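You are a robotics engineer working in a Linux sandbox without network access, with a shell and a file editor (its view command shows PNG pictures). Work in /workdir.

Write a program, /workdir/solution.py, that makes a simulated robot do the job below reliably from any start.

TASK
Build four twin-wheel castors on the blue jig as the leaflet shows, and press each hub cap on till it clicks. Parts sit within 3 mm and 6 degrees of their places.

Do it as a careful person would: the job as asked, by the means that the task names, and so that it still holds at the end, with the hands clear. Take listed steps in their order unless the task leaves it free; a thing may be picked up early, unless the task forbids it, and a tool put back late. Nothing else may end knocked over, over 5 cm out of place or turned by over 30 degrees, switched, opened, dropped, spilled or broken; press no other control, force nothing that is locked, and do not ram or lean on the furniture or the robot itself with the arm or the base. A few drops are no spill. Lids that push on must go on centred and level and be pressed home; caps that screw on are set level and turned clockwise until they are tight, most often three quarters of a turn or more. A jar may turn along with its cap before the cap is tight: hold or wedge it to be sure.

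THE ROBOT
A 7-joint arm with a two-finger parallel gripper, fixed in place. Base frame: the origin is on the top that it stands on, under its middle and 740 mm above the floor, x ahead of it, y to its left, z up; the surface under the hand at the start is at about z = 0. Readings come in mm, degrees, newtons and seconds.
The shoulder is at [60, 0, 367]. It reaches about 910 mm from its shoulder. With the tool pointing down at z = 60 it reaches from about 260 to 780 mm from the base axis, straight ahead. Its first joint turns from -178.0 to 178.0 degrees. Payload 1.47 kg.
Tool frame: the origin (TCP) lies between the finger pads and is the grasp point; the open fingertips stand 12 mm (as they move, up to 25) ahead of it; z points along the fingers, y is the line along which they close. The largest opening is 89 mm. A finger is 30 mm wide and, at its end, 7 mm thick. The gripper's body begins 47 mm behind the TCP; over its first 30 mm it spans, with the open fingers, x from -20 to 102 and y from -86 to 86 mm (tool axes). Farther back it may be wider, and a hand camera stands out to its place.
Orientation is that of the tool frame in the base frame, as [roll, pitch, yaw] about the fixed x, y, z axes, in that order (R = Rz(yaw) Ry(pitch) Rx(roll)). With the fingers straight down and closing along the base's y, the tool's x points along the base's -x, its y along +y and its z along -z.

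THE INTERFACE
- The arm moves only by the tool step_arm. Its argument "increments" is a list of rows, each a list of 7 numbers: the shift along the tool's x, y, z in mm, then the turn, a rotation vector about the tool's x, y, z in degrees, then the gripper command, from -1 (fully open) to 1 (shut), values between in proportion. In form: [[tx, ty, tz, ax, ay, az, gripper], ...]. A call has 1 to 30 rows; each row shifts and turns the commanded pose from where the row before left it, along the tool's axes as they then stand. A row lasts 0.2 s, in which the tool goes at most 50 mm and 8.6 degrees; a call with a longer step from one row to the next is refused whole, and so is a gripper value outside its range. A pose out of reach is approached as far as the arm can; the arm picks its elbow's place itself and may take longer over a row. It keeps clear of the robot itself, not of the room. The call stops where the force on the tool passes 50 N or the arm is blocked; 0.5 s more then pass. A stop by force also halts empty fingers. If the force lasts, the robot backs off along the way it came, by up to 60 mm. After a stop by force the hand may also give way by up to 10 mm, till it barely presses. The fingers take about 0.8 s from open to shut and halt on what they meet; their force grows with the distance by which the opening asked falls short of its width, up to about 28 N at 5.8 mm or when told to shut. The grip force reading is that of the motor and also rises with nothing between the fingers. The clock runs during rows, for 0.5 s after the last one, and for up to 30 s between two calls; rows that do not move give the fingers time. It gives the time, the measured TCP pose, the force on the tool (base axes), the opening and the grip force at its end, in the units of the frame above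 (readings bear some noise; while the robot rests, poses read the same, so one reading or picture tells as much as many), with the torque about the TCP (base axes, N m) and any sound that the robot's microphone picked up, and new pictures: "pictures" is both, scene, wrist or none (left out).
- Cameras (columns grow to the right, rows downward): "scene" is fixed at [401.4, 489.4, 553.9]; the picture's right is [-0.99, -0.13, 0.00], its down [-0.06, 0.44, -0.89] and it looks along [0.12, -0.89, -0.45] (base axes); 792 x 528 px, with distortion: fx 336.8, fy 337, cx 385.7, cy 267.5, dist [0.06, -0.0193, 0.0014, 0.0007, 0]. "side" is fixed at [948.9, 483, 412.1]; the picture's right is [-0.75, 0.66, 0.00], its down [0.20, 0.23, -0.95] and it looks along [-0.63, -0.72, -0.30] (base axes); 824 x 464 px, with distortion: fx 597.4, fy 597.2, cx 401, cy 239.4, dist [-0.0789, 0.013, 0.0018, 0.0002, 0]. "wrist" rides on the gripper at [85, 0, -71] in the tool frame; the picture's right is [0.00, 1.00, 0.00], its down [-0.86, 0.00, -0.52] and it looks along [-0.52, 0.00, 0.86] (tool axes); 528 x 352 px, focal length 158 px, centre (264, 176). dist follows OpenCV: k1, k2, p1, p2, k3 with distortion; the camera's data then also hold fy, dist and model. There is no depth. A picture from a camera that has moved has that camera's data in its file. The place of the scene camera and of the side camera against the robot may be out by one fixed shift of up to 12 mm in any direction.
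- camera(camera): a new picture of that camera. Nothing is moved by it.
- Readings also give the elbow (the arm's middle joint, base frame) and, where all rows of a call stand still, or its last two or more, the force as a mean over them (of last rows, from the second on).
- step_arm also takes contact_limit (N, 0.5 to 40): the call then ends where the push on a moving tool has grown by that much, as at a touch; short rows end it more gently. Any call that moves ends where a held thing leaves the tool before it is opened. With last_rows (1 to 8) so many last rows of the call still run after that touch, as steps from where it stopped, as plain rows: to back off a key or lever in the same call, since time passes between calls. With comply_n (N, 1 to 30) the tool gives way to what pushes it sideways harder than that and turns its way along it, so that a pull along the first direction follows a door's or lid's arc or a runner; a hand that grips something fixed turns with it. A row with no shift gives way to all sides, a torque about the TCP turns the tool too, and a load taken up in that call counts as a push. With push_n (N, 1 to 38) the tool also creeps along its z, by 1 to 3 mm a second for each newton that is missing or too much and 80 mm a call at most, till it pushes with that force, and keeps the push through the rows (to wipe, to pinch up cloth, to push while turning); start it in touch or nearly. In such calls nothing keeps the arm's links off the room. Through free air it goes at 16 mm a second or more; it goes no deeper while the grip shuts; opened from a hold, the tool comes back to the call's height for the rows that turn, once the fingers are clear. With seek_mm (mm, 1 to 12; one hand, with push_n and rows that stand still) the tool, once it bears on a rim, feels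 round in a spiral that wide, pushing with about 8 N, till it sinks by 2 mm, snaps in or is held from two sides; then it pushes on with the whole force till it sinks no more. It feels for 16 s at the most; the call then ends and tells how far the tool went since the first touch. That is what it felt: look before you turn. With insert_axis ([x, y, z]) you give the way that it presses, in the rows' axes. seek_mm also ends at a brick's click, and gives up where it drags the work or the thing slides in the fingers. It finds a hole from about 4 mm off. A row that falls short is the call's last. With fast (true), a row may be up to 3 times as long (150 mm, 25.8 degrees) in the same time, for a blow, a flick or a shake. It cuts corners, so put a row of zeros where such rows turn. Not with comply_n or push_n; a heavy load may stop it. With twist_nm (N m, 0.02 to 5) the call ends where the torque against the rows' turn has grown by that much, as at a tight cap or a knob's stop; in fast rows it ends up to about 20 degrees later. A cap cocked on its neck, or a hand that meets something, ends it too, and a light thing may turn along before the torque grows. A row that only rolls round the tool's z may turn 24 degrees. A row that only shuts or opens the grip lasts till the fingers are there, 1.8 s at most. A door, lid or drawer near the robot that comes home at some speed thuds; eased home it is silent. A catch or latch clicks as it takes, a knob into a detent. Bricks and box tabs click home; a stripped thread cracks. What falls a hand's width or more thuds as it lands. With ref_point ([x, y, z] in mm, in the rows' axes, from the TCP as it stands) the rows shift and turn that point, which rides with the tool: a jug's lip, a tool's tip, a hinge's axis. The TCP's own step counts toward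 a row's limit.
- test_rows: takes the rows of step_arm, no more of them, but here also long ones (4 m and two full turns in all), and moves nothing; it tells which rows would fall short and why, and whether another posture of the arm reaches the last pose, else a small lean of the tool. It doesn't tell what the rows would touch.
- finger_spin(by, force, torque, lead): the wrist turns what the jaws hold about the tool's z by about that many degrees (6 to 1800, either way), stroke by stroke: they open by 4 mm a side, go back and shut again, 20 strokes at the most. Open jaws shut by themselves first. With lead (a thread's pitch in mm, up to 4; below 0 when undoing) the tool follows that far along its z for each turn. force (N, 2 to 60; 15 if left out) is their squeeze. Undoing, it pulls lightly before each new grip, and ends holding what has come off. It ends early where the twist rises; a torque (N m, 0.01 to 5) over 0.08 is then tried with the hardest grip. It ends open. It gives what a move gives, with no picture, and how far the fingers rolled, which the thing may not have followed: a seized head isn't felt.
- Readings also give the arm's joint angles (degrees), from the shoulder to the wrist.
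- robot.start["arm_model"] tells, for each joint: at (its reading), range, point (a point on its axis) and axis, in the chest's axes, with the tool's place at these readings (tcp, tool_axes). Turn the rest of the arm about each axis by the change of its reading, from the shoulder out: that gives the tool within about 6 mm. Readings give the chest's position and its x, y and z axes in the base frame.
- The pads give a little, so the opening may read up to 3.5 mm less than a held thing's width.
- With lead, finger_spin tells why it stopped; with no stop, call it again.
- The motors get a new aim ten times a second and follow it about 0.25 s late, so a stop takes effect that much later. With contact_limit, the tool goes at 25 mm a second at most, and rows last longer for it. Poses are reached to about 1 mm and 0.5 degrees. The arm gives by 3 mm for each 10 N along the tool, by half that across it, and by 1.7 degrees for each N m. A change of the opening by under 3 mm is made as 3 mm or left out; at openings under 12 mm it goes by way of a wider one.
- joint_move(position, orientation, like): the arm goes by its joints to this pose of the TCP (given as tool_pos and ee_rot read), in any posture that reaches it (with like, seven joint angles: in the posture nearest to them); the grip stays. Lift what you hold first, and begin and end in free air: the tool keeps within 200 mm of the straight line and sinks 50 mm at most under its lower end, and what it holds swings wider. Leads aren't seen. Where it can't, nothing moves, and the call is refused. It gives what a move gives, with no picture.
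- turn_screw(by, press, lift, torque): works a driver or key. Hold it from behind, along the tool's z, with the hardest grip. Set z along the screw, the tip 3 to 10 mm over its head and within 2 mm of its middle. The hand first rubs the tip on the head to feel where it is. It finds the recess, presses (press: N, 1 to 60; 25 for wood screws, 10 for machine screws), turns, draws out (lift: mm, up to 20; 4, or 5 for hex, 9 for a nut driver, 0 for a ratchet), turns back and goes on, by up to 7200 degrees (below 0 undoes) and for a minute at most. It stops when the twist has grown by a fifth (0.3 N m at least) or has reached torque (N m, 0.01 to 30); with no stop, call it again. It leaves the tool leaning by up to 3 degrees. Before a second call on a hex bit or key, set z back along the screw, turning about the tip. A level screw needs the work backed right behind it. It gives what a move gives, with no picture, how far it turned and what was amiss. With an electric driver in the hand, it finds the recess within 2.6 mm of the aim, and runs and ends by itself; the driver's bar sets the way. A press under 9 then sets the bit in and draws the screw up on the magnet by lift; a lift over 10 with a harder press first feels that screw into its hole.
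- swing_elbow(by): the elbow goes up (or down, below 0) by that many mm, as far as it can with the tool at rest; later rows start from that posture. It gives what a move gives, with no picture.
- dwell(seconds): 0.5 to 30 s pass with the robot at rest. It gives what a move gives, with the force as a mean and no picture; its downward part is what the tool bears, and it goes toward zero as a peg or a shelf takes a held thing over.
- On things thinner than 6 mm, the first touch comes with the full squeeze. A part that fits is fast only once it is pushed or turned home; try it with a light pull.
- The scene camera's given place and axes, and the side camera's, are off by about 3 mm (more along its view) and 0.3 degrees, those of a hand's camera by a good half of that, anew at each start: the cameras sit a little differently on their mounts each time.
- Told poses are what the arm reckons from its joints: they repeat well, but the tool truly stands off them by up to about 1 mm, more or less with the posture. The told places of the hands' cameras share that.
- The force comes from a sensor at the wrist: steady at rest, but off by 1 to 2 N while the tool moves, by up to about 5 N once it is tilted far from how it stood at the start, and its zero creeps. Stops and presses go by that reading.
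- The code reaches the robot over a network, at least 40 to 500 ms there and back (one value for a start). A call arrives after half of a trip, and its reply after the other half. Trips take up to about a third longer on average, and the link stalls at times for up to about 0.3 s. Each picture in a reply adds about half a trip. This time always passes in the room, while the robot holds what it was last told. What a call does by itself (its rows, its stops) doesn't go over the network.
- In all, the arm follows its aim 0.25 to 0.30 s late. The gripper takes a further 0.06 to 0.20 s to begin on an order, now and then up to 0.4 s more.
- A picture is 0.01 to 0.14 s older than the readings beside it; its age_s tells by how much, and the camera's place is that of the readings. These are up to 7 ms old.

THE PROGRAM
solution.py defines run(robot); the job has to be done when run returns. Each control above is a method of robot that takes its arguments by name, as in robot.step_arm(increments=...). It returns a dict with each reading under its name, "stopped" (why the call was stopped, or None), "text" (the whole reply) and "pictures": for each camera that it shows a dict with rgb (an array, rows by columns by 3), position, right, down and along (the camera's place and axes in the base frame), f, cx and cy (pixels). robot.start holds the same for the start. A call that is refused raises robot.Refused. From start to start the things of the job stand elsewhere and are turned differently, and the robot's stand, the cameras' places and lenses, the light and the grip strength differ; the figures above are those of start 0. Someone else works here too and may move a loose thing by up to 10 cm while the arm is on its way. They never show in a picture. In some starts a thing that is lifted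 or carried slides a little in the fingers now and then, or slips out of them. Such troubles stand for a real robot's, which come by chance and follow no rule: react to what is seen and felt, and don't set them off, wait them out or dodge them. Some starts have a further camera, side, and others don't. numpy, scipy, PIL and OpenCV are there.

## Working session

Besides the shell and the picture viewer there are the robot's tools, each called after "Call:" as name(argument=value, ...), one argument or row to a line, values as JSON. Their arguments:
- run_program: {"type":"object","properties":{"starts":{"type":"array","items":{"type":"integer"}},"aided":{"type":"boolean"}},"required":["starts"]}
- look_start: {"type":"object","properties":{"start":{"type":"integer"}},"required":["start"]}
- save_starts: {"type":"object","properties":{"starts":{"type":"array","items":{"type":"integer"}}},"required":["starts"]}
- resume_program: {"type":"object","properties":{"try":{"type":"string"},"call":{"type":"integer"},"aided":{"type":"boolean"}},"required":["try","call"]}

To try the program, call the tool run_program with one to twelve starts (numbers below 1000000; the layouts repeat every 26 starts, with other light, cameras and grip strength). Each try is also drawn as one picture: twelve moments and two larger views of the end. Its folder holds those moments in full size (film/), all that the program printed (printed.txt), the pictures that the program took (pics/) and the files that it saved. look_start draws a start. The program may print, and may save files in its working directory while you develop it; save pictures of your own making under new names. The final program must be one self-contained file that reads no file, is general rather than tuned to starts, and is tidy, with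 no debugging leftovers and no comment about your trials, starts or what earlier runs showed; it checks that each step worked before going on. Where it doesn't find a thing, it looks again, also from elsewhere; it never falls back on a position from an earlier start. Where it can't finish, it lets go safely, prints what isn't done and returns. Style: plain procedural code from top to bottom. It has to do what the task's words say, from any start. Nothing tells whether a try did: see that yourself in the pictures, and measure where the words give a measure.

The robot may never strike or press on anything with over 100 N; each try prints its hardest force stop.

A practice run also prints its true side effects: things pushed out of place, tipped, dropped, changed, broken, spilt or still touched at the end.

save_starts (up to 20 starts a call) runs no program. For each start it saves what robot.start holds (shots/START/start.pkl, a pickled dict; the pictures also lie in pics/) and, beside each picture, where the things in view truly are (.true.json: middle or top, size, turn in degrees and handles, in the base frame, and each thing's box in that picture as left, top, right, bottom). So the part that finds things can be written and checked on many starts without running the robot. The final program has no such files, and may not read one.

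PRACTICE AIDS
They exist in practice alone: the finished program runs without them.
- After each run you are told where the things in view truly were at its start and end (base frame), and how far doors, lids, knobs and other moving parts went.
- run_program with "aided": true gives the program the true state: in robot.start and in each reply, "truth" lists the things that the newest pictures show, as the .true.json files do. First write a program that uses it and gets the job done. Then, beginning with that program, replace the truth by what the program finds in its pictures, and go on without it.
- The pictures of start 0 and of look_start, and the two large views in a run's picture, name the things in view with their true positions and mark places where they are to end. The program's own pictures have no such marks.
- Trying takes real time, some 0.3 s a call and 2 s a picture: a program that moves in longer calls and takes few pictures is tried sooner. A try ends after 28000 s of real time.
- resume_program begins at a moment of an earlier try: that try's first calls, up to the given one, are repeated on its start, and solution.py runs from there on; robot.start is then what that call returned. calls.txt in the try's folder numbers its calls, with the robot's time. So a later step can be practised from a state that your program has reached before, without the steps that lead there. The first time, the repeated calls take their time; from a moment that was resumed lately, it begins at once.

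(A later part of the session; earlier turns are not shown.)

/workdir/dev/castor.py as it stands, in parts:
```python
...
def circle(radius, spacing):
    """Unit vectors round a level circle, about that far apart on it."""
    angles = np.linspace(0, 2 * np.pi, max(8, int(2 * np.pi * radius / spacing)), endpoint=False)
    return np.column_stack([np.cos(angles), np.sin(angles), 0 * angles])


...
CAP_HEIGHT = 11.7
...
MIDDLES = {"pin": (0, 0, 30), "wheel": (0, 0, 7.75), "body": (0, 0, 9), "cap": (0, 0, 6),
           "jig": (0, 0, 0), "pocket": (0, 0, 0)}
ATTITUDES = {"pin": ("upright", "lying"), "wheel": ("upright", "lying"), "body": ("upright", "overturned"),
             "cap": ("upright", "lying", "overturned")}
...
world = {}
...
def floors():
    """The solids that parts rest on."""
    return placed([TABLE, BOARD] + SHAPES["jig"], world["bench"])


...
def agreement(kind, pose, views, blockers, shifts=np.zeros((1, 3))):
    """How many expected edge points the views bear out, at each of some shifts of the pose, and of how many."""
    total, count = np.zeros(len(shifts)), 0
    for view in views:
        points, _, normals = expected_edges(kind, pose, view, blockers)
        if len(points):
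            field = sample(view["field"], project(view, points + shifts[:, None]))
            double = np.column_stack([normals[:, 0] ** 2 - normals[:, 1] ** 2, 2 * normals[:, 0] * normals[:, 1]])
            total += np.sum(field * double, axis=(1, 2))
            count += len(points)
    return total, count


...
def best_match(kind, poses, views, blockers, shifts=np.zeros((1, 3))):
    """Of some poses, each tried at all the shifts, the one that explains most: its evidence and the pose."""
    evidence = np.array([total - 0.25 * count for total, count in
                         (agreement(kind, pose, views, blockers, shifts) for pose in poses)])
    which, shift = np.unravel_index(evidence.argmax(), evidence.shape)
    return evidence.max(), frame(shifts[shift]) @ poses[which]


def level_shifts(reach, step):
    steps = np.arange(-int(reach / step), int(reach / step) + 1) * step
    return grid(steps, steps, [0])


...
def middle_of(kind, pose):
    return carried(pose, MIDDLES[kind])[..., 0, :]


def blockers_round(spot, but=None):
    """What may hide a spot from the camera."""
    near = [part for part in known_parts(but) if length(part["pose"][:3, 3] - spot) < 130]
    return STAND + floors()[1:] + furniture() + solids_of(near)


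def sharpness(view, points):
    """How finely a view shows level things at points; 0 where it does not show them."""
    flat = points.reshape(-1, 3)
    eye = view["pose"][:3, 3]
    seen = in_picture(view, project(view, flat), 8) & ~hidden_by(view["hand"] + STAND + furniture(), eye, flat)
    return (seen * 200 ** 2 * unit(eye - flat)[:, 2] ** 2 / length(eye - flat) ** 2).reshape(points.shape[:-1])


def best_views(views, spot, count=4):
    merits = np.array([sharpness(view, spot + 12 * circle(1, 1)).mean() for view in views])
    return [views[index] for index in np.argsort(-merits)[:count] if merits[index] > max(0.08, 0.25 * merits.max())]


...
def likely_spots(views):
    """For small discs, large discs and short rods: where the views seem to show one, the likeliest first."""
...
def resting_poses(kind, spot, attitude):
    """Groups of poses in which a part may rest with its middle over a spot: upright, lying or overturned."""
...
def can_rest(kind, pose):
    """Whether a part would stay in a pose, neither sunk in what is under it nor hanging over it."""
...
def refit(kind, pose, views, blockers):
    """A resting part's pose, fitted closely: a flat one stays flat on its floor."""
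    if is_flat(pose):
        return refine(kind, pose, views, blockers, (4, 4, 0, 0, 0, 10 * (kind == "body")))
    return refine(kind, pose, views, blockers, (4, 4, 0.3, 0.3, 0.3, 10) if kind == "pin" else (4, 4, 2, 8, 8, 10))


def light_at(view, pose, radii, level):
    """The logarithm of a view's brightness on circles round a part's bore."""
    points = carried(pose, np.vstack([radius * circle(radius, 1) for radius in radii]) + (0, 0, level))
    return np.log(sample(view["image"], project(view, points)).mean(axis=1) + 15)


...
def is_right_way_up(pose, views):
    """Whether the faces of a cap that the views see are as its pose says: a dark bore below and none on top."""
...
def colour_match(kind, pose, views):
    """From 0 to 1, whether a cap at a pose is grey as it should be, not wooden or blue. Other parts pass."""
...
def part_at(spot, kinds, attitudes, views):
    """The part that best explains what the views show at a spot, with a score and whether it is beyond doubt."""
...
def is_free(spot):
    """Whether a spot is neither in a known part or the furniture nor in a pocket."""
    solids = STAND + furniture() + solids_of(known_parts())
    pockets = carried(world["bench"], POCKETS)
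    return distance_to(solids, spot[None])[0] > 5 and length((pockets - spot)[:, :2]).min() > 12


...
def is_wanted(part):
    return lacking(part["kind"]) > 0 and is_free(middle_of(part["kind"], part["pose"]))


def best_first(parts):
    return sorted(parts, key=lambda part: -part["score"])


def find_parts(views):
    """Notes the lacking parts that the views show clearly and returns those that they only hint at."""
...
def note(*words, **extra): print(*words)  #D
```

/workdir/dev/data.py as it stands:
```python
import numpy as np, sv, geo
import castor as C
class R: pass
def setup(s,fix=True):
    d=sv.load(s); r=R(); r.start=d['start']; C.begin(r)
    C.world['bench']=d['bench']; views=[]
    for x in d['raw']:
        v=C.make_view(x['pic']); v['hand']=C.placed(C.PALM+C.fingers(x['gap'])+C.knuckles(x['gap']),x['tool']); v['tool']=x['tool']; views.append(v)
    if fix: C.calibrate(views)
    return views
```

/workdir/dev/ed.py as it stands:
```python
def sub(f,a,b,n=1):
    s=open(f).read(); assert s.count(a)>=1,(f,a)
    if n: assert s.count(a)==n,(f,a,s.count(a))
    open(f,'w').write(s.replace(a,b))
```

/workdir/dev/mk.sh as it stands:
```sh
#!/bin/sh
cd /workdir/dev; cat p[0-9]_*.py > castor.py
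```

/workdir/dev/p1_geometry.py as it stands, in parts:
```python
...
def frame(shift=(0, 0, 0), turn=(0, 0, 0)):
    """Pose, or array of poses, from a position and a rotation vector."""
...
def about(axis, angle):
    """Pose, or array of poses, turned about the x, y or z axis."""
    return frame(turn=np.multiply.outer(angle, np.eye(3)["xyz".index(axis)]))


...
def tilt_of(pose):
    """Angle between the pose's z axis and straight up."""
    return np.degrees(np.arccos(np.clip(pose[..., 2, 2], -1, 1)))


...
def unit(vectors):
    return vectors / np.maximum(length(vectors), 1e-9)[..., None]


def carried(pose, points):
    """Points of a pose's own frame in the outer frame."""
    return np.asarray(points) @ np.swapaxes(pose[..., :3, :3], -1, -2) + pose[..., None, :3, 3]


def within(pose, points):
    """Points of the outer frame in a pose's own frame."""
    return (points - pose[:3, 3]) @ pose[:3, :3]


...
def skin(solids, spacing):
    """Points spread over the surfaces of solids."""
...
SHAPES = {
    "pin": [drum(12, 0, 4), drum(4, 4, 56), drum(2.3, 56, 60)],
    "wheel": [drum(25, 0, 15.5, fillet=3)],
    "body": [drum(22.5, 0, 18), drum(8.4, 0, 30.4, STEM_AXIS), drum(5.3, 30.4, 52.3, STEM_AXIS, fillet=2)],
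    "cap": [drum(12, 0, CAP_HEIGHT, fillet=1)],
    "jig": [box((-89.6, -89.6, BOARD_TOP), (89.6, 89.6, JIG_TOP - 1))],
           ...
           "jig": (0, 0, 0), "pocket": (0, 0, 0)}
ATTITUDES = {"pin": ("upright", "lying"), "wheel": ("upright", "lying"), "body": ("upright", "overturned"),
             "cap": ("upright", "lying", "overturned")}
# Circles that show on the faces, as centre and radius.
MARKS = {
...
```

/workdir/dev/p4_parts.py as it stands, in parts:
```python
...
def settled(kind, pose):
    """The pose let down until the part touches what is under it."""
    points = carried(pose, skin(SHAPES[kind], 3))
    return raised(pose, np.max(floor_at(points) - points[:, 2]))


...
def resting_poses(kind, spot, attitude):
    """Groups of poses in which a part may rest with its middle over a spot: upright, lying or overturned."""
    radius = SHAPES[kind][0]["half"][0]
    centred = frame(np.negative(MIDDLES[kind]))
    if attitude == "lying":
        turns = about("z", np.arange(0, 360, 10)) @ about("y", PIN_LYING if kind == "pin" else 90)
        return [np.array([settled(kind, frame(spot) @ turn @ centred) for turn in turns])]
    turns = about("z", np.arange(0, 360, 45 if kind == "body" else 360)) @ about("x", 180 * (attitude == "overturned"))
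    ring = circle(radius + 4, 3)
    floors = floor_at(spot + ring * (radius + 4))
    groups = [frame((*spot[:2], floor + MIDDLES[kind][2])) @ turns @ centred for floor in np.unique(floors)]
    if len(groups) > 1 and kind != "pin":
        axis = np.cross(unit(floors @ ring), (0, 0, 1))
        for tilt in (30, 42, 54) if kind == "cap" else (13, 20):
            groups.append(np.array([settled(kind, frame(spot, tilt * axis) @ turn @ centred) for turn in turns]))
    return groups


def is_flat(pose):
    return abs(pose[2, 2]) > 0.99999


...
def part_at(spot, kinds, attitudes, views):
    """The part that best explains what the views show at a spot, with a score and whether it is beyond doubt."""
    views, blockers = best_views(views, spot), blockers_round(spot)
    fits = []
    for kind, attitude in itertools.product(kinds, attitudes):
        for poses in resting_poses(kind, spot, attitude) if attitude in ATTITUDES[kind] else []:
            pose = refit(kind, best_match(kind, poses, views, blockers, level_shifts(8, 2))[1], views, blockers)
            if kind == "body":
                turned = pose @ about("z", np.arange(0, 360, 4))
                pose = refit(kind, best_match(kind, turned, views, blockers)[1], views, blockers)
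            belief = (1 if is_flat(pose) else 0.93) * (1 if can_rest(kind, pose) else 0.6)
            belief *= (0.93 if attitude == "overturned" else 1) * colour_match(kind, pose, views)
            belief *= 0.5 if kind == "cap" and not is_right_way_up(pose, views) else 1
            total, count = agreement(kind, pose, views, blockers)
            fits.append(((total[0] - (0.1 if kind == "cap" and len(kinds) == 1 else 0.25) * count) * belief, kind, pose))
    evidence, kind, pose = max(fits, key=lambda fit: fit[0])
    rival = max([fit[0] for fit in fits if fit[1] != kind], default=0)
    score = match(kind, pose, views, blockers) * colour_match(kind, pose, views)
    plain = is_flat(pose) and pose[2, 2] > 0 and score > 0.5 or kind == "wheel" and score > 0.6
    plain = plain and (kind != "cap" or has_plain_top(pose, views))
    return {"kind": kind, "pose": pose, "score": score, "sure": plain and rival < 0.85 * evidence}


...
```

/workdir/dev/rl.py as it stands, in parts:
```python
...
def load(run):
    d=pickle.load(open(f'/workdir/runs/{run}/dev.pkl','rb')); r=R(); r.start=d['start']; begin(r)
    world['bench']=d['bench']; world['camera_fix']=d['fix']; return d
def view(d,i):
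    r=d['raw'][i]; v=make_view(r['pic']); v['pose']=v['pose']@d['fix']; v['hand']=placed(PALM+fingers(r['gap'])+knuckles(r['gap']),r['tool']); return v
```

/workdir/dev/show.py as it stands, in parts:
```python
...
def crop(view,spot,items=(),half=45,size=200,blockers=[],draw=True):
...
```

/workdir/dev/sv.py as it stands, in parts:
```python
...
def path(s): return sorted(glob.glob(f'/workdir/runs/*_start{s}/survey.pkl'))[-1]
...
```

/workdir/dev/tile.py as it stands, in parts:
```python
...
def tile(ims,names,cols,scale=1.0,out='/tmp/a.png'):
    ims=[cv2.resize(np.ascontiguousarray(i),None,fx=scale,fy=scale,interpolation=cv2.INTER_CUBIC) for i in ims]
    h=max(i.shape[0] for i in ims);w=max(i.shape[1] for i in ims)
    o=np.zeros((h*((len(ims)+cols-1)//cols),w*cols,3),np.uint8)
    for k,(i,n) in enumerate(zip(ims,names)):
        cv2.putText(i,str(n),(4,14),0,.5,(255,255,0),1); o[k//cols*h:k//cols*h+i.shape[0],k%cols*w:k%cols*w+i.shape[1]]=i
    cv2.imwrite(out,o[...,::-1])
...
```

```bash
cd /workdir/dev; cat t_insp.py; echo ------; cat t_dry.py; echo ------; cat mkscenes.py; echo -----; cat devrun.py; echo ----; cat wrapper.py; cat rl.py; cat ed.py; cat t_show.py; ls ../runs | tail -30
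```

```text
from rl import *
import glob,sys
from multiprocessing import Pool
cv2.setNumThreads(1)
def one(f):
    run=f.split('/')[-2]; d=load(run); seen=set(); o=[]
    for e in d['log']:
        if e[1]=='insp' and e[3]['kind']=='cap':
            (a,b),_,dd,p=e; views=[view(d,i) for i in range(a,b)]
            pos=within(d['bench'],middle_of('cap',p['pose'])); key=tuple((pos[:2]//20))
            if key in seen and not (pos[0]>140 and pos[1]>350): continue
            seen.add(key)
            spot=middle_of(dd['kind'],dd['pose']); q=part_at(spot,['cap','pin'],['upright'],views)
            if q['kind']!='pin': q=part_at(spot,['cap'],ATTITUDES['cap'],views)
            o.append(f"{run} {a} {pos.round()} t {tilt_of(p['pose']):.0f} {p['score']:.2f} -> {q['kind']} t {tilt_of(q['pose']):.0f} {q['score']:.2f} col {colour_match('cap',q['pose'],views):.2f} d {length(middle_of('cap',q['pose'])-middle_of('cap',p['pose'])):.1f}")
    return '\n'.join(o)
with Pool(2) as P:
    for o in P.imap(one,sorted(glob.glob('/workdir/runs/02[12]*/dev.pkl'))): print(o)
------
import castor as C
from castor import *
import pickle,sys,time
from multiprocessing import Pool
cv2.setNumThreads(1)
np.set_printoptions(suppress=True,linewidth=200)
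class R: pass
def scene(s):
    d=pickle.load(open(f'/workdir/dev/scenes/{s}.pkl','rb')); r=R(); r.start=d['start']; begin(r); world['bench']=d['bench']; world['loose']=d['loose']
    world['aim']=from_polar(np.array([0,400,300,0,0,0.]))
def go(end,op):
    c=route(world['aim'],end,op); world['aim']=end; return c is not None
def do(plan,rise):
    part=plan['part']; w=GRIPS[part['kind']][0]; o=''
    if not go(way_out(part['pose']@plan['grip'])[-1],w+CLEARANCE): o+=' NOROUTE-pick'
    world['loose']=[p for p in world['loose'] if p is not part]; world['held']={'kind':part['kind'],'pose':np.linalg.inv(plan['grip'])}
    if not go(raised(plan['goal']@plan['grip'],rise),w): o+=' NOROUTE-place'
    world['held']=None; world['aim']=raised(plan['goal']@plan['grip'],max(rise,45))
    return o
def P(t): return polar(t)[3:].round().astype(int).tolist()
def one(s):
    scene(s); out=[]; t0=time.time(); worst=0
    for level,kind in enumerate(STEPS):
        for place in range(4):
            seat=seat_of(place,level); rise=40 if kind=='pin' else PIN_TOP+12-seat[2,3]
            for n in range(5):
                parts=sorted((p for p in world['loose'] if p['kind']==kind),key=lambda p:length((p['pose']-seat)[:3,3]))
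                plan=next((pl for p in parts if tilt_of(p['pose'])<25 and (pl:=plan_transfer(p,[seat],rise,30))),None)
                if plan:
                    o=do(plan,rise); world['stacks'][place].append({'kind':kind,'pose':plan['goal']})
                    if o or plan['cost']>60: out.append(f"  {kind} {place} cost {plan['cost']:.0f} {P(plan['part']['pose']@plan['grip'])} {P(plan['goal']@plan['grip'])}"+o)
                    break
                plan=next((pl for p in parts if (pl:=plan_staging(p))),None)
                if plan is None:
                    out.append(f"  {kind} {place} NONE {[(within(world['bench'],p['pose'][:3,3]).round().tolist(),round(tilt_of(p['pose']))) for p in parts]}"); world['loose'].remove(parts[0]) if 0 else 0
                    world['loose']=[p for p in world['loose'] if p is not parts[0]]; world['stacks'][place].append({'kind':kind,'pose':seat}); break
                o=do(plan,40); p=plan['part']; g=plan['goal']
                out.append(f"  stage {kind} {within(world['bench'],p['pose'][:3,3]).round()} t{tilt_of(p['pose']):.0f} {P(p['pose']@plan['grip'])} -> {within(world['bench'],g[:3,3]).round()} t{tilt_of(g):.0f} {P(g@plan['grip'])} cost {plan['cost']:.0f}"+o)
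                if 1<tilt_of(g)<45: g=settled(kind,frame(g[:3,3]))
                world['loose'].append({'kind':kind,'pose':g})
            else: out.append('  LOOP'); return f'{s}\n'+'\n'.join(out)
    return f'{s} {time.time()-t0:.0f}s\n'+'\n'.join(out)
if __name__=='__main__':
    with Pool(2) as p:
        for o in p.imap(one,list(map(int,sys.argv[1:])) or range(26)): print(o.rstrip(),flush=True)
------
from castor import *
import data, geo, sys, time, pickle
from multiprocessing import Pool
cv2.setNumThreads(1)
N={'axle pin':'pin','orange wheel':'wheel','castor body':'body'}
def one(s):
    views=data.setup(s); D=find_parts(views); T=geo.truth(s); o=f'{s} '
    world['loose']=[p for p in world['loose'] if p['kind']!='pin' or is_flat(p['pose'])]
    for t in T:
        if t['name']=='axle pin' and t['tilt']>20:
            p=part_at(np.array(t['centre']),['pin'],['lying'],views); world['loose'].append(p)
            m=middle_of('pin',p['pose'])
            o+=f"| lying {t['centre']} yaw {t['yaw']} fit {heading(p['pose'][:2,2]):.0f} sc {p['score']:.2f} e {length(m-t['centre']):.1f} r {length(m[:2]-BASE_AXIS):.0f} dir {wrapped(heading(p['pose'][:2,2])-heading(m[:2]-BASE_AXIS)):.0f}"
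    for d in best_first(D):
        if is_wanted(d) and d["score"]>0.2:
            spot=middle_of(d['kind'],d['pose'])
            p=part_at(spot,['cap'],ATTITUDES['cap'],views) if d['kind']=='cap' else d
            world['loose'].append(p); o+=f"| doubt {p['kind']} {p['score']:.2f} t{tilt_of(p['pose']):.0f}"
    o+=f" lacking {[lacking(k) for k in GRIPS]}"
    pickle.dump(dict(loose=world['loose'],bench=world['bench'],start=world['robot'].start),open(f'/workdir/dev/scenes/{s}.pkl','wb'))
    return o
if __name__=='__main__':
    with Pool(2) as p:
        for o in p.imap(one,list(map(int,sys.argv[1:])) or range(26)): print(o,flush=True)
-----
import pickle, time, traceback, numpy as np, cv2
import castor as C, show, tile
np.set_printoptions(suppress=True, linewidth=200)
NAMES={'pin':'axle pin','wheel':'orange wheel','body':'castor body'}
def go(robot, main=None):
    raw=[]; log=[]; crops=[]; names=[]; out=open('log.txt','w'); rep=open('replies.txt','w'); known=set(robot.start)|{'stopped','text','pictures',"joints allow a turn about the tool's z of"}
    count=[0]
    class Cap(BaseException): pass
    def tick():
        count[0]+=1
        if count[0]>2600 or time.time()-T0>3000: raise Cap()
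    T0=time.time()
    class W:
        start=robot.start; Refused=robot.Refused
        def __getattr__(s,n): return getattr(robot,n)
        def step_arm(s,**k):
            tick()
            try: r=robot.step_arm(**k)
            except Exception as e:
                print('REFUSED',e,file=rep,flush=True); raise
            print(f"{r['time']:6.1f} rows",len(k['increments']),{a:b for a,b in k.items() if a!='increments'},'pos',r['tool_pos'],'F',r['force'],'gap',r['finger_gap'],'J',r['joint angles'],'stop',r['stopped'],{a:b for a,b in r.items() if a not in known},file=rep,flush=True); return r
        def joint_move(s,**k):
            tick()
            try: r=robot.joint_move(**k)
            except Exception as e:
                print('REFUSED joint',e,file=rep,flush=True); print('REFUSED joint',e,file=out,flush=True); raise
            print(f"{r['time']:6.1f} joint",'pos',r['tool_pos'],'F',r['force'],'J',r['joint angles'],'off',np.round(np.array(r['joint angles'])-k['like'])[:3],'stop',r['stopped'],{a:b for a,b in r.items() if a not in known},file=rep,flush=True); return r
        def camera(s,**k):
            r=robot.camera(**k); raw.append(dict(pic=r['pictures']['wrist'],tool=C.world['tool'].copy(),gap=C.world['reply']['finger_gap'],truth=r.get('truth'),held=None if C.world['held'] is None else dict(C.world['held']))); return r
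    def note(*w,view=None,fit=None):
        t=C.world['reply']['time']
        extra=''
        if view is not None and raw[-1]['truth'] and fit[0] in NAMES:
            T=[np.array(x['centre']) for x in raw[-1]['truth'] if x['name']==NAMES[fit[0]]]
            m=C.carried(fit[1],(15.1,-0.7,9))[0] if fit[0]=='body' else C.middle_of(*fit)
            if T:
                d=min((x-m for x in T),key=C.length); extra='| true-est',(d@C.about('z',C.heading(C.world['tool'][:3,1])-90)[:3,:3]).round(1).tolist()
        print(f'{t:6.1f} v{len(raw)-1}',*w,*extra,file=out,flush=True)
        if view is not None:
            log.append((len(raw)-1,w[0],fit,[dict(p) for p in sum(C.world['stacks'],C.world['loose'])]))
            crops.append(show.crop(view,C.middle_of(*fit),[fit],half=45,size=200)); names.append(f'v{len(raw)-1} {w[0]}')
    C.note=note
    insp=C.inspected
    def inspected(d):
        n=len(raw); p=insp(d); log.append(((n,len(raw)),'insp',dict(d),dict(p)))
        note('insp',d['kind'],round(d.get('score',0),2),'->',p['kind'],round(p['score'],2),'tilt',C.tilt_of(p['pose']).round(),C.within(C.world['bench'],C.middle_of(p['kind'],p['pose'])).round()); return p
    C.inspected=inspected
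    ts=C.take_stock; stocks=[]
    def take_stock(*a):
        r=ts(*a); stocks.append((len(raw),[dict(p) for p in C.world['loose']])); note('STOCK lacking',[C.lacking(k) for k in C.GRIPS],'fix',C.world['camera_fix'][:3,3].round(1)); return r
    C.take_stock=take_stock
    t=time.process_time()
    try: (main or C.run)(W())
    except (Exception,Cap):
        print(traceback.format_exc(),file=out); print(traceback.format_exc()[-500:])
    finally:
        print('stacks',[len(s) for s in C.world['stacks']],'cpu',round(time.process_time()-t),'views',len(raw),'calls',count[0])
        pickle.dump(dict(raw=raw,bench=C.world.get('bench'),fix=C.world['camera_fix'],start=dict(robot.start),stocks=stocks,log=log,stacks=C.world['stacks']),open('dev.pkl','wb'))
        if crops: tile.tile(crops,names,8,out='crops.png')
----
import sys
sys.path.insert(0,'/workdir/dev')
import devrun
def run(robot): devrun.go(robot)
import pickle, numpy as np, castor as C
from castor import *
np.set_printoptions(suppress=True,linewidth=200)
class R: pass
def load(run):
    d=pickle.load(open(f'/workdir/runs/{run}/dev.pkl','rb')); r=R(); r.start=d['start']; begin(r)
    world['bench']=d['bench']; world['camera_fix']=d['fix']; return d
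def view(d,i):
    r=d['raw'][i]; v=make_view(r['pic']); v['pose']=v['pose']@d['fix']; v['hand']=placed(PALM+fingers(r['gap'])+knuckles(r['gap']),r['tool']); return v
def sub(f,a,b,n=1):
    s=open(f).read(); assert s.count(a)>=1,(f,a)
    if n: assert s.count(a)==n,(f,a,s.count(a))
    open(f,'w').write(s.replace(a,b))
from rl import *
import sys,show,tile
# usage: run n1 n2 ... : crops with and without overlays
d=load(sys.argv[1]); ims=[];names=[]
for n in map(int,sys.argv[2:]):
    for m,what,fit,parts in d['log']:
        if m==n:
            v=view(d,n); ims.append(show.crop(v,middle_of(*fit),[fit],half=60 if fit[0]=='body' else 35,size=300)); names.append(f'v{n} {what}')
            t=d['raw'][n]['truth']; N={'pin':'axle pin','wheel':'orange wheel','body':'castor body'}
            if t and fit[0] in N:
                x=min([x for x in t if x['name']==N[fit[0]]],key=lambda x:length(x['centre']-fit[1][:3,3])); print(n,what,'true yaw',x['yaw']+90,'tilt',x['tilt'],'est',heading(fit[1][:2,0]).round(1),'tool',heading(d['raw'][n]['tool'][:2,0]).round(1))
tile.tile(ims,names,min(len(ims),5),out='/tmp/a.png')
012_start17
012_start18
012_start19
012_start20
012_start21
012_start22
012_start23
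012_start24
012_start25
013_start10
013_start18
013_start2
014_start22
015_start22
016_start22
017_start22
018_start22
019_start22
020_start10
020_start17
020_start22
020_start5
021_start27
021_start31
021_start36
021_start43
022_start28
022_start30
022_start44
022_start49
```

```bash
cd /workdir/dev; cat > final.sh <<'EOF'
#!/bin/bash
cd /workdir/dev
cat p[0-9]_*.py | grep -v '#D$' | python3 -c "import sys; s=sys.stdin.read().rstrip()+'\n'; open('/workdir/dev/final.py','w').write(s)"
python3 -m pyflakes final.py 2>/dev/null | head
python3 -c "import ast;ast.parse(open('/workdir/dev/final.py').read())"
awk 'length>120{print FILENAME": "FNR": "length}' final.py
grep -n 'note(' final.py
wc -l final.py
EOF
chmod +x final.sh; ./final.sh; python3 -m pyflakes --version; cat show.py; cat tile.py; ./mk.sh; OMP_NUM_THREADS=1 timeout 500 python3 t_insp.py
```

```text
final.py: 692: 122
final.py: 886: 128
final.py: 893: 128
final.py: 894: 123
final.py: 914: 121
final.py: 1003: 125
final.py: 1148: 128
final.py: 1301: 122
final.py: 1304: 122
final.py: 1339: 125
final.py: 1369: 122
final.py: 1431: 128
1526 final.py
from castor import *
import tile
def crop(view,spot,items=(),half=45,size=200,blockers=[],draw=True):
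    c=project(view,np.asarray(spot,float)[None])[0]; d=within(view['pose'],np.asarray(spot,float)[None])[0,2]
    r=half*view['focal'][0]/d; k=size/(2*r)
    M=np.array([[k,0,size/2-k*c[0]],[0,k,size/2-k*c[1]]])
    im=cv2.warpAffine(view['image'],M,(size,size),flags=cv2.INTER_CUBIC).clip(0,255).astype(np.uint8)
    if draw:
        for kind,pose in items:
            _,px,_=expected_edges(kind,pose,view,blockers)
            for q in (px-c)*k+size/2: cv2.circle(im,(int(round(q[0])),int(round(q[1]))),0 if size<260 else 1,(0,255,0),-1)
    return im
import sys,pickle,numpy as np,cv2
def tile(ims,names,cols,scale=1.0,out='/tmp/a.png'):
    ims=[cv2.resize(np.ascontiguousarray(i),None,fx=scale,fy=scale,interpolation=cv2.INTER_CUBIC) for i in ims]
    h=max(i.shape[0] for i in ims);w=max(i.shape[1] for i in ims)
    o=np.zeros((h*((len(ims)+cols-1)//cols),w*cols,3),np.uint8)
    for k,(i,n) in enumerate(zip(ims,names)):
        cv2.putText(i,str(n),(4,14),0,.5,(255,255,0),1); o[k//cols*h:k//cols*h+i.shape[0],k%cols*w:k%cols*w+i.shape[1]]=i
    cv2.imwrite(out,o[...,::-1])
if __name__=='__main__':
    s=pickle.load(open(sys.argv[1],'rb')); ns=sys.argv[4:] or list(s)
    tile([s[n]['rgb'] for n in ns],ns,int(sys.argv[2]),float(sys.argv[3]))
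021_start27 15 [140. 376.  11.] t 34 0.61 -> cap t 33 0.57 col 1.00 d 0.1
021_start27 112 [ 41. 200.  15.] t 0 0.54 -> cap t 0 0.61 col 1.00 d 0.1
021_start36 15 [ -12. -375.   12.] t 47 0.69 -> cap t 47 0.64 col 1.00 d 0.2
021_start36 18 [ 16. 375.  12.] t 45 0.54 -> cap t 44 0.54 col 1.00 d 0.1
021_start36 21 [ 145. -322.   11.] t 35 0.51 -> cap t 41 0.53 col 1.00 d 0.7
021_start36 24 [125. 357.   6.] t 0 0.21 -> cap t 26 0.03 col 0.19 d 14.5
021_start36 27 [ 127. -359.    6.] t 0 0.29 -> cap t 56 0.00 col 0.02 d 16.8
021_start36 30 [-91.  77.  38.] t 81 0.29 -> cap t 33 0.00 col 0.01 d 4.2
021_start36 33 [-155.  231.   12.] t 83 0.52 -> cap t 60 0.37 col 1.00 d 2.7
021_start36 89 [-81. 200.  15.] t 0 0.58 -> cap t 0 0.63 col 1.00 d 0.1
021_start36 97 [-40. 220.  15.] t 0 0.54 -> cap t 0 0.61 col 1.00 d 0.0
021_start36 105 [  40. -258.   15.] t 0 0.57 -> cap t 0 0.63 col 1.00 d 0.1
021_start36 113 [  39. -321.   15.] t 0 0.56 -> cap t 0 0.62 col 1.00 d 0.1
021_start43 15 [ 135. -375.   10.] t 37 0.65 -> cap t 37 0.65 col 1.00 d 0.1
021_start43 215 [  38. -320.   15.] t 0 0.49 -> cap t 0 0.55 col 1.00 d 0.3
022_start28 18 [-128.  357.    6.] t 0 0.28 -> cap t 88 0.01 col 0.03 d 16.5
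022_start28 21 [144. 361.  12.] t 44 0.24 -> cap t 45 0.30 col 1.00 d 0.2
022_start28 24 [ 127. -305.   23.] t 54 0.28 -> cap t 0 0.00 col 0.00 d 17.9
022_start28 27 [-132. -358.   21.] t 92 0.35 -> cap t 93 0.02 col 0.07 d 0.1
022_start28 30 [ 128. -358.    6.] t 0 0.41 -> cap t 31 0.01 col 0.04 d 17.4
022_start28 129 [143. 361.  13.] t 42 0.31 -> cap t 45 0.38 col 1.00 d 0.9
022_start28 138 [-79. -66.  15.] t 0 0.25 -> cap t 51 0.01 col 0.08 d 25.1
022_start28 144 [-76. -11.  39.] t 116 0.27 -> cap t 49 0.01 col 0.09 d 6.0
022_start28 147 [ 79. 357.   6.] t 0 0.22 -> cap t 47 0.03 col 0.23 d 18.6
022_start28 175 [143. 360.  13.] t 140 0.24 -> cap t 0 0.24 col 1.00 d 6.9
022_start28 178 [114. 357.   6.] t 0 0.26 -> cap t 48 0.06 col 0.39 d 18.5
022_start28 181 [-115. -364.   21.] t 93 0.36 -> cap t 56 0.00 col 0.01 d 11.4
022_start28 184 [82. 69. 15.] t 180 0.15 -> cap t 90 0.00 col 0.01 d 27.0
022_start28 190 [-92.  74.  38.] t 84 0.31 -> cap t 52 0.02 col 0.10 d 3.3
022_start28 214 [143. 361.  13.] t 41 0.28 -> cap t 43 0.31 col 1.00 d 0.4
022_start28 217 [ 76. -68.  36.] t 87 0.33 -> cap t 43 0.05 col 0.20 d 4.4
022_start28 226 [ 51. 358.   6.] t 0 0.23 -> cap t 93 0.00 col 0.04 d 16.3
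022_start28 229 [  6. 357.   6.] t 0 0.20 -> cap t 45 0.00 col 0.00 d 16.4

022_start44 18 [  5. 377.  11.] t 33 0.58 -> cap t 38 0.55 col 1.00 d 1.2
022_start44 172 [ 37. 320.  15.] t 0 0.52 -> cap t 0 0.62 col 1.00 d 0.6
python3.13: No module named pyflakes
```

```bash
cd /workdir/dev; cat > t_c3.py <<'EOF'
from rl import *
import sys,show,tile
def cands(spot,views):
    views, blockers = best_views(views, spot), blockers_round(spot)
    out=[]
    for attitude in ATTITUDES['cap']:
        for poses in resting_poses('cap', spot, attitude):
            pose = refit('cap', best_match('cap', poses, views, blockers, level_shifts(8, 2))[1], views, blockers)
            for tw in (0,1):
                p=pose@frame((0,0,CAP_HEIGHT))@about('x',180) if tw else pose
                if tw: p=refit('cap',p,views,blockers)
                total,count=agreement('cap',p,views,blockers)
                out.append((attitude,tw,round(tilt_of(poses[0])),round(tilt_of(p)),within(world['bench'],middle_of('cap',p)).round(),round(total[0]),count,can_rest('cap',p),round(colour_match('cap',p,views),2),is_right_way_up(p,views),p))
    return out,views
ims=[];names=[]
for run,n in (('021_start36',33),('022_start28',175),('022_start28',21)):
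    d=load(run)
    for e in d['log']:
        if e[1]=='insp' and e[0][0]==n:
            (a,b),_,dd,p=e; views=[view(d,i) for i in range(a,b)]
            spot=middle_of(dd['kind'],dd['pose']); print(run,n,within(world['bench'],spot).round())
            o,vs=cands(spot,views)
            for c in o: print('  ',*c[:-1])
            for v in vs: ims.append(show.crop(v,middle_of('cap',p['pose']),[],half=30,size=260)); names.append(f'{run} {n}')
tile.tile(ims,names,3)
EOF
OMP_NUM_THREADS=1 python3 t_c3.py
```

```text
021_start36 33 [-148.  233.    6.]
   upright 0 0 0 [-151.  233.    6.] 28 130 True 1 False
   upright 1 0 180 [-150.  233.    6.] 32 156 True 1 False
   upright 0 0 0 [-157.  230.   15.] 46 144 False 1 True
   upright 1 0 180 [-157.  230.   15.] 45 167 False 1 False
   upright 0 30 30 [-153.  232.   11.] 43 131 True 1 True
   upright 1 30 150 [-152.  232.   10.] 43 157 True 1 False
   upright 0 42 38 [-153.  231.   12.] 48 129 True 1 True
   upright 1 42 143 [-153.  231.   12.] 49 154 True 1 False
   upright 0 54 60 [-157.  231.   14.] 48 122 True 1 True
   upright 1 54 113 [-156.  231.   13.] 54 131 True 1 False
   lying 0 90 87 [-153.  231.   12.] 65 132 True 1 False
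   lying 1 90 93 [-153.  231.   12.] 73 139 True 1 True
   overturned 0 180 180 [-151.  232.    6.] 30 156 True 1 False
   overturned 1 180 0 [-150.  232.    6.] 28 131 True 1 False
   overturned 0 180 180 [-157.  230.   15.] 45 170 False 1 False
   overturned 1 180 0 [-157.  230.   15.] 47 148 False 1 True
   overturned 0 150 150 [-153.  232.   11.] 43 151 True 1 False
   overturned 1 150 31 [-153.  232.   11.] 42 130 True 1 True
   overturned 0 138 142 [-153.  231.   12.] 49 156 True 1 False
   overturned 1 138 36 [-153.  231.   12.] 51 132 True 1 True
   overturned 0 126 119 [-146.  231.   12.] 46 140 True 1 False
   overturned 1 126 63 [-147.  232.   11.] 43 125 True 1 True
022_start28 175 [141. 360.  13.]
   upright 0 0 0 [143. 360.   6.] 27 103 False 1 True
   upright 1 0 180 [143. 360.   6.] 23 126 False 1 False
   upright 0 0 0 [144. 362.  15.] 29 133 False 1 True
   upright 1 0 180 [144. 362.  15.] 31 158 False 1 False
   upright 0 30 27 [145. 362.  15.] 21 128 True 1 True
   upright 1 30 154 [144. 362.  15.] 21 148 False 1 False
   upright 0 42 39 [142. 362.  19.] 18 111 False 1 True
   upright 1 42 146 [142. 362.  19.] 21 137 False 1 False
   upright 0 54 54 [144. 359.  20.] 18 129 True 1 True
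   upright 1 54 126 [144. 360.  19.] 18 135 True 1 False
   lying 0 90 87 [134. 353.  21.] 18 108 True 0.59 True
   lying 1 90 94 [134. 353.  21.] 21 119 True 0.6 False
   overturned 0 180 180 [143. 360.   6.] 27 129 False 1 False
   overturned 1 180 0 [143. 360.   6.] 27 103 False 1 True
   overturned 0 180 180 [144. 362.  15.] 33 157 False 1 False
   overturned 1 180 0 [144. 362.  15.] 30 132 False 1 True
   overturned 0 150 150 [142. 361.  12.] 32 148 True 1 False
   overturned 1 150 32 [143. 361.  12.] 29 123 True 1 True
   overturned 0 138 143 [141. 362.  19.] 21 132 False 1 False
   overturned 1 138 33 [142. 362.  19.] 20 124 False 1 True
   overturned 0 126 127 [150. 361.  20.] 17 132 False 1 False
   overturned 1 126 53 [151. 361.  19.] 18 122 False 1 True
022_start28 21 [144. 360.  12.]
   upright 0 0 0 [143. 361.   6.] 27 106 False 1 True
   upright 1 0 180 [143. 361.   6.] 29 132 False 1 False
   upright 0 0 0 [144. 362.  15.] 29 135 False 1 True
   upright 1 0 180 [144. 362.  15.] 27 158 False 1 False
   upright 0 30 32 [142. 360.  13.] 27 129 True 1 True
   upright 1 30 148 [142. 360.  12.] 29 142 True 1 False
   upright 0 42 45 [144. 361.  12.] 36 113 True 1 True
   upright 1 42 135 [144. 361.  11.] 37 129 True 1 False
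   upright 0 54 51 [137. 364.  18.] 14 123 False 1 True
   upright 1 54 130 [137. 365.  18.] 11 133 True 1 False
   lying 0 90 95 [148. 363.  21.] 17 110 False 1 True
   lying 1 90 84 [148. 363.  20.] 16 119 False 1 False
   overturned 0 180 180 [143. 361.   6.] 29 133 False 1 False
   overturned 1 180 0 [143. 361.   6.] 28 108 False 1 True
   overturned 0 180 180 [144. 362.  15.] 29 155 False 1 False
   overturned 1 180 0 [144. 362.  15.] 27 128 False 1 True
   overturned 0 150 149 [142. 360.  12.] 30 145 True 1 False
   overturned 1 150 32 [142. 360.  12.] 26 124 True 1 True
   overturned 0 138 135 [144. 361.  11.] 36 128 True 1 False
   overturned 1 138 46 [144. 361.  11.] 38 117 True 1 True
   overturned 0 126 128 [150. 364.  18.] 18 138 False 1 False
   overturned 1 126 51 [150. 364.  18.] 16 125 False 1 True
```

View /tmp/a.png

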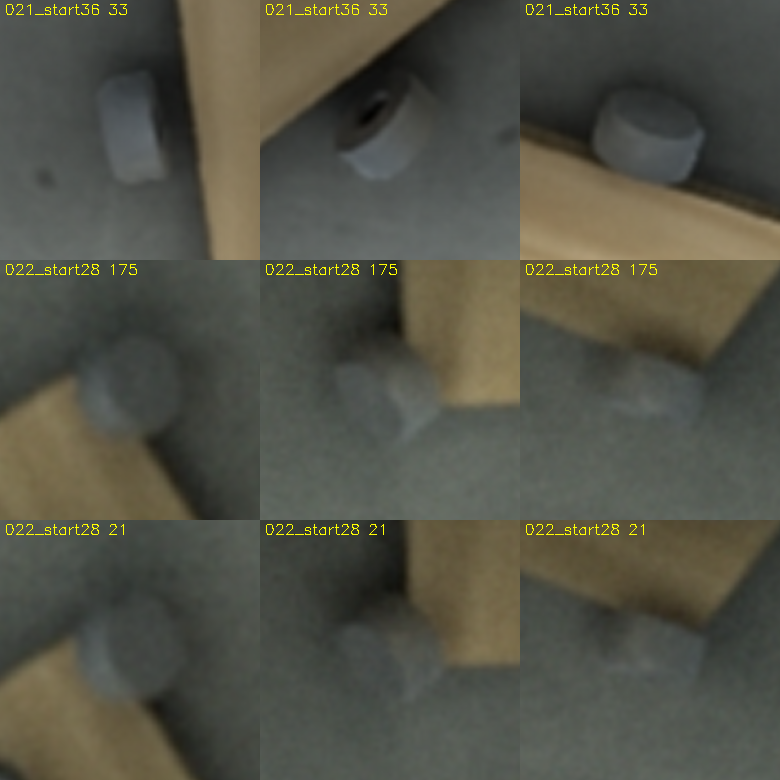

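```bash
cd /workdir/dev; cat > /tmp/e.py <<'EOF'
import sys; sys.path.insert(0,'/workdir/dev')
from ed import sub
sub('p4_parts.py','''        axis = np.cross(unit(floors @ ring), (0, 0, 1))
        for tilt in (30, 42, 54) if kind == "cap" else (13, 20):
            groups.append(np.array([settled(kind, frame(spot, tilt * axis) @ turn @ centred) for turn in turns]))
    return groups
''','''        axes = about("z", (-30, 0, 30))[:, :3, :3] @ np.cross(unit(floors @ ring), (0, 0, 1))
        for tilt in (30, 42, 54) if kind == "cap" else (13, 20):
            poses = (frame(spot, tilt * axes)[:, None] @ turns @ centred).reshape(-1, 4, 4)
            lowest = carried(poses, skin(SHAPES[kind], 3))[..., 2].min(axis=1)
            groups.append(frame(np.outer(floors.min() - lowest, (0, 0, 1))) @ poses)
    return groups
''')
sub('p4_parts.py','''            belief = (1 if is_flat(pose) else 0.93) * (1 if can_rest(kind, pose) else 0.6)
            belief *= (0.93 if attitude == "overturned" else 1) * colour_match(kind, pose, views)
''','''            if kind == "cap" and not is_right_way_up(pose, views):
                pose = refit(kind, pose @ frame((0, 0, CAP_HEIGHT), (180, 0, 0)), views, blockers)
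            belief = (1 if is_flat(pose) else 0.93) * (1 if can_rest(kind, pose) else 0.6)
            belief *= (0.93 if tilt_of(pose) > 120 else 1) * colour_match(kind, pose, views)
''')
sub('p1_geometry.py','''ATTITUDES = {"pin": ("upright", "lying"), "wheel": ("upright", "lying"), "body": ("upright", "overturned"),
             "cap": ("upright", "lying", "overturned")}
''','''ATTITUDES = {"pin": ("upright", "lying"), "wheel": ("upright", "lying"), "body": ("upright", "overturned"),
             "cap": ("upright", "lying")}
''')
EOF
python3 /tmp/e.py; ./mk.sh; OMP_NUM_THREADS=1 timeout 500 python3 t_insp.py
```

```text
021_start27 15 [140. 376.  11.] t 34 0.61 -> cap t 33 0.56 col 1.00 d 0.2
021_start27 112 [ 41. 200.  15.] t 0 0.54 -> cap t 0 0.61 col 1.00 d 0.1
021_start36 15 [ -12. -375.   12.] t 47 0.69 -> cap t 47 0.64 col 1.00 d 0.2
021_start36 18 [ 16. 375.  12.] t 45 0.54 -> cap t 44 0.54 col 1.00 d 0.1
021_start36 21 [ 145. -322.   11.] t 35 0.51 -> cap t 42 0.51 col 1.00 d 0.6
021_start36 24 [125. 357.   6.] t 0 0.21 -> cap t 0 0.01 col 0.07 d 10.9
021_start36 27 [ 127. -359.    6.] t 0 0.29 -> cap t 0 0.00 col 0.00 d 9.4
021_start36 30 [-91.  77.  38.] t 81 0.29 -> cap t 90 0.00 col 0.00 d 3.1
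021_start36 33 [-155.  231.   12.] t 83 0.52 -> cap t 93 0.50 col 1.00 d 1.5
021_start36 89 [-81. 200.  15.] t 0 0.58 -> cap t 0 0.63 col 1.00 d 0.1
021_start36 97 [-40. 220.  15.] t 0 0.54 -> cap t 0 0.61 col 1.00 d 0.0
021_start36 105 [  40. -258.   15.] t 0 0.57 -> cap t 0 0.63 col 1.00 d 0.1
021_start36 113 [  39. -321.   15.] t 0 0.56 -> cap t 0 0.62 col 1.00 d 0.1
021_start43 15 [ 135. -375.   10.] t 37 0.65 -> cap t 36 0.68 col 1.00 d 0.3
021_start43 215 [  38. -320.   15.] t 0 0.49 -> cap t 0 0.55 col 1.00 d 0.3
022_start28 18 [-128.  357.    6.] t 0 0.28 -> cap t 93 0.01 col 0.03 d 15.8
022_start28 21 [144. 361.  12.] t 44 0.24 -> cap t 45 0.30 col 1.00 d 0.7
022_start28 24 [ 127. -305.   23.] t 54 0.28 -> cap t 0 0.00 col 0.00 d 17.9
022_start28 27 [-132. -358.   21.] t 92 0.35 -> cap t 93 0.02 col 0.07 d 0.1
022_start28 30 [ 128. -358.    6.] t 0 0.41 -> cap t 91 0.00 col 0.00 d 18.3
022_start28 129 [143. 361.  13.] t 42 0.31 -> cap t 47 0.39 col 1.00 d 1.3
022_start28 138 [-79. -66.  15.] t 0 0.25 -> cap t 31 0.00 col 0.02 d 14.0
022_start28 144 [-76. -11.  39.] t 116 0.27 -> cap t 0 0.01 col 0.07 d 18.5
022_start28 147 [ 79. 357.   6.] t 0 0.22 -> cap t 89 0.01 col 0.11 d 17.1
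022_start28 175 [143. 360.  13.] t 140 0.24 -> cap t 45 0.30 col 1.00 d 1.4
022_start28 178 [114. 357.   6.] t 0 0.26 -> cap t 94 0.02 col 0.20 d 16.9
022_start28 181 [-115. -364.   21.] t 93 0.36 -> cap t 0 0.00 col 0.00 d 13.6
022_start28 184 [82. 69. 15.] t 180 0.15 -> cap t 90 0.00 col 0.01 d 27.0
022_start28 190 [-92.  74.  38.] t 84 0.31 -> cap t 85 0.01 col 0.03 d 0.5
022_start28 214 [143. 361.  13.] t 41 0.28 -> cap t 48 0.35 col 1.00 d 0.5
022_start28 217 [ 76. -68.  36.] t 87 0.33 -> cap t 88 0.03 col 0.11 d 5.4
022_start28 226 [ 51. 358.   6.] t 0 0.23 -> cap t 93 0.00 col 0.04 d 16.3
022_start28 229 [  6. 357.   6.] t 0 0.20 -> cap t 61 0.00 col 0.00 d 9.0

022_start44 18 [  5. 377.  11.] t 33 0.58 -> cap t 36 0.57 col 1.00 d 0.6
022_start44 172 [ 37. 320.  15.] t 0 0.52 -> cap t 0 0.62 col 1.00 d 0.6
```

```bash
cd /workdir/dev; OMP_NUM_THREADS=1 timeout 550 python3 mkscenes.py
```

```text
0 | doubt cap 0.56 t180 lacking [0, 0, 0, 0]
1 | doubt cap 0.51 t37 lacking [0, 0, 0, 0]
2 | lying [724.0, -91.0, 8.0] yaw -9.0 fit 90 sc 0.51 e 1.4 r 671 dir 98| doubt cap 0.49 t44 lacking [0, 0, 0, 0]
3 | doubt cap 0.60 t35| doubt cap 0.47 t0 lacking [0, 0, 0, 0]
4 | lying [322.0, 582.0, 8.0] yaw -164.0 fit 88 sc 0.47 e 4.9 r 634 dir 23 lacking [0, 0, 0, 0]
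5 | lying [251.0, 584.0, 8.0] yaw 171.0 fit 89 sc 0.54 e 1.5 r 616 dir 17 lacking [0, 0, 0, 0]
6 | doubt cap 0.59 t44 lacking [0, 0, 0, 0]
7  lacking [0, 0, 0, 0]
8  lacking [0, 0, 0, 0]
9 | doubt pin 0.68 t0 lacking [0, 0, 0, 0]
10 | doubt cap 0.50 t52| doubt pin 0.48 t0| doubt cap 0.41 t45| doubt cap 0.44 t31| doubt cap 0.55 t95 lacking [0, 0, 0, 0]
11  lacking [0, 0, 0, 0]
12 | lying [84.0, 449.0, 8.0] yaw -81.0 fit -178 sc 0.49 e 0.4 r 450 dir 95| doubt cap 0.52 t40 lacking [0, 0, 0, 0]
13  lacking [0, 0, 0, 0]
14  lacking [0, 0, 0, 0]
15 | lying [363.0, 590.0, 8.0] yaw -179.0 fit 89 sc 0.48 e 0.6 r 664 dir 26| doubt cap 0.68 t0| doubt cap 0.49 t44 lacking [0, 0, 0, 0]
16 | doubt cap 0.38 t44 lacking [0, 0, 0, 0]
17 | doubt cap 0.49 t38 lacking [0, 0, 0, 0]
18 | lying [386.0, 88.0, 8.0] yaw 176.0 fit 89 sc 0.48 e 0.9 r 338 dir 73| lying [334.0, 97.0, 8.0] yaw -160.0 fit 91 sc 0.48 e 0.7 r 291 dir 72| doubt cap 0.57 t39 lacking [0, 0, 0, 0]
19 | lying [143.0, 594.0, 8.0] yaw -17.0 fit 90 sc 0.46 e 0.9 r 599 dir 8 lacking [0, 0, 0, 0]
20 | lying [-47.0, -308.0, 8.0] yaw 106.0 fit 171 sc 0.42 e 2.4 r 324 dir -79| doubt cap 0.73 t0 lacking [0, 0, 0, 0]
21 | lying [378.0, 588.0, 8.0] yaw -179.0 fit 89 sc 0.47 e 0.3 r 668 dir 28| lying [302.0, -244.0, 8.0] yaw -8.0 fit -89 sc 0.44 e 0.9 r 343 dir -44 lacking [0, 0, 0, 0]
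22 | doubt cap 0.56 t30 lacking [0, 0, 0, 0]
23 | lying [762.0, 344.0, 8.0] yaw -35.0 fit 49 sc 0.41 e 1.0 r 781 dir 23| lying [183.0, -243.0, 8.0] yaw -40.0 fit -143 sc 0.28 e 4.8 r 273 dir -79 lacking [0, 0, 0, 0]
24 | lying [211.0, 583.0, 8.0] yaw -163.0 fit 89 sc 0.46 e 0.9 r 603 dir 13 lacking [0, 0, 0, 0]
25 | lying [328.0, 586.0, 8.0] yaw -8.0 fit 90 sc 0.52 e 1.0 r 645 dir 24| doubt cap 0.15 t0 lacking [0, 0, 0, 0]
```

```bash
cd /workdir/dev; cat > t_c4.py <<'EOF'
from castor import *
import data, geo, sys, show, tile
np.set_printoptions(suppress=True,linewidth=200)
ims=[];names=[]
for s in map(int,sys.argv[1:]):
    views=data.setup(s); D=find_parts(views)
    print(s,[ (within(world['bench'],p['pose'][:3,3]).round().tolist(),round(p['score'],2)) for p in world['loose'] if p['kind']=='cap'])
    for d in best_first(D):
        if d['kind']=='cap' and is_wanted(d) and d['score']>0.12:
            spot=middle_of(d['kind'],d['pose']); p=part_at(spot,['cap'],ATTITUDES['cap'],views)
            print(s,within(world['bench'],spot).round(),round(d['score'],2),round(tilt_of(d['pose'])),'->',within(world['bench'],middle_of('cap',p['pose'])).round(),round(p['score'],2),round(tilt_of(p['pose'])))
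            vs=best_views(views,spot)
            for k in range(4):
                ims.append(show.crop(vs[k],spot,[],half=30,size=200) if k<len(vs) else np.zeros((200,200,3),np.uint8)); names.append(f'{s}')
tile.tile(ims,names,4)
EOF
OMP_NUM_THREADS=1 python3 t_c4.py 0 25
```

```text
0 [([26.0, 361.0, 9.0], np.float64(0.67)), ([15.0, -323.0, 9.0], np.float64(0.66)), ([80.0, 348.0, 9.0], np.float64(0.62))]
0 [ 131. -327.   15.] 0.56 180 -> [ 131. -327.   15.] 0.56 180
25 [([104.0, -335.0, 9.0], np.float64(0.72)), ([14.0, 208.0, 9.0], np.float64(0.68)), ([-99.0, 368.0, 9.0], np.float64(0.64))]
25 [ 78. 387.   6.] 0.24 0 -> [ 78. 382.   6.] 0.15 0
```

View /tmp/a.png

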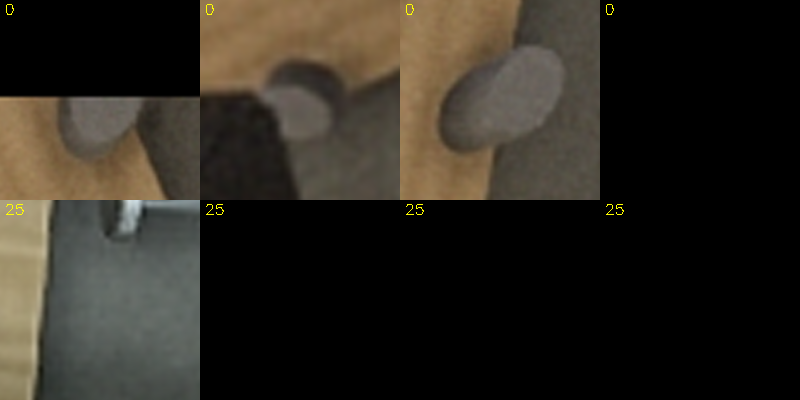

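```bash
cd /workdir/dev; cat > /tmp/e.py <<'EOF'
import sys; sys.path.insert(0,'/workdir/dev')
from ed import sub
sub('p4_parts.py','''    for view in views:
        facing = unit(within(pose, view["pose"][:3, 3]) - MIDDLES["cap"])[2]
        middle, ring = (light_at(view, pose, [radius], CAP_HEIGHT * (facing > 0)).mean() for radius in (1.5, 7.5))
        if abs(facing) > 0.4 and (ring - middle > 0.2) != (facing < 0):
            return False
    return True
''','''    votes = 0
    for view in views:
        facing = unit(within(pose, view["pose"][:3, 3]) - MIDDLES["cap"])[2]
        level = CAP_HEIGHT * (facing > 0)
        if abs(facing) > 0.4 and sharpness(view, carried(pose, 8 * circle(1, 1) + (0, 0, level))).min() > 0:
            middle, ring = (light_at(view, pose, [radius], level).mean() for radius in (1.5, 7.5))
            votes += 1 if (ring - middle > 0.2) == (facing < 0) else -1
    return votes >= 0
''')
EOF
python3 /tmp/e.py; ./mk.sh; cat > t_c5.py <<'EOF'
from castor import *
import data, geo, sys, show, tile
np.set_printoptions(suppress=True,linewidth=200)
ims=[];names=[]
s=25
views=data.setup(s); D=find_parts(views)
sp=likely_spots(views)
for spot in [q for q in sp['small'] if is_free(q)][:10]:
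    p=part_at(spot,['cap','pin'],['upright'],views); vs=best_views(views,spot)
    print(within(world['bench'],spot).round(),p['kind'],round(p['score'],2),round(tilt_of(p['pose'])),within(world['bench'],p['pose'][:3,3]).round(),colour_match('cap',p['pose'],vs),len(vs))
    ims.append(show.crop(vs[0],spot,[],half=40,size=200)); names.append(str(within(world['bench'],spot).round()))
tile.tile(ims,names,5)
EOF
OMP_NUM_THREADS=1 python3 t_c5.py;  OMP_NUM_THREADS=1 python3 t_c4.py 0 >/tmp/o.txt; cat /tmp/o.txt; OMP_NUM_THREADS=1 python3 t_c5.py >/dev/null
```

```text
[  12. -292.   14.] cap 0.66 0 [  11. -292.    9.] 1 2
[-131.  358.   14.] cap 0.0 54 [-125.  356.   10.] 6.103515625e-05 1
[ 76. 358.  14.] cap 0.0 46 [ 74. 351.  10.] 1.535460539892493e-05 2
[ 75. 387.  14.] cap 0.24 0 [ 78. 387.   0.] 1 1
[-130. -358.   14.] cap 0.0 46 [-124. -357.    8.] 1.535460539892493e-05 2
[125. 358.  14.] cap 0.0 0 [123. 358.  -0.] 1.535460539892493e-05 2
[ 127. -358.   14.] cap 0.0 64 [ 126. -357.   11.] 0.006141842159569972 2
[80. 80. 14.] cap 0.01 55 [82. 75. 18.] 0.042454111822243686 4
[  70. -358.   14.] cap 0.0 0 [  71. -358.   -0.] 6.103515625e-05 1
[ -90. -358.   14.] cap 0.0 0 [ -91. -358.    0.] 6.838553246616828e-06 3
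0 [([26.0, 361.0, 9.0], np.float64(0.67)), ([15.0, -323.0, 9.0], np.float64(0.66)), ([80.0, 348.0, 9.0], np.float64(0.62))]
0 [ 131. -327.   15.] 0.66 0 -> [ 131. -327.   15.] 0.67 0
```

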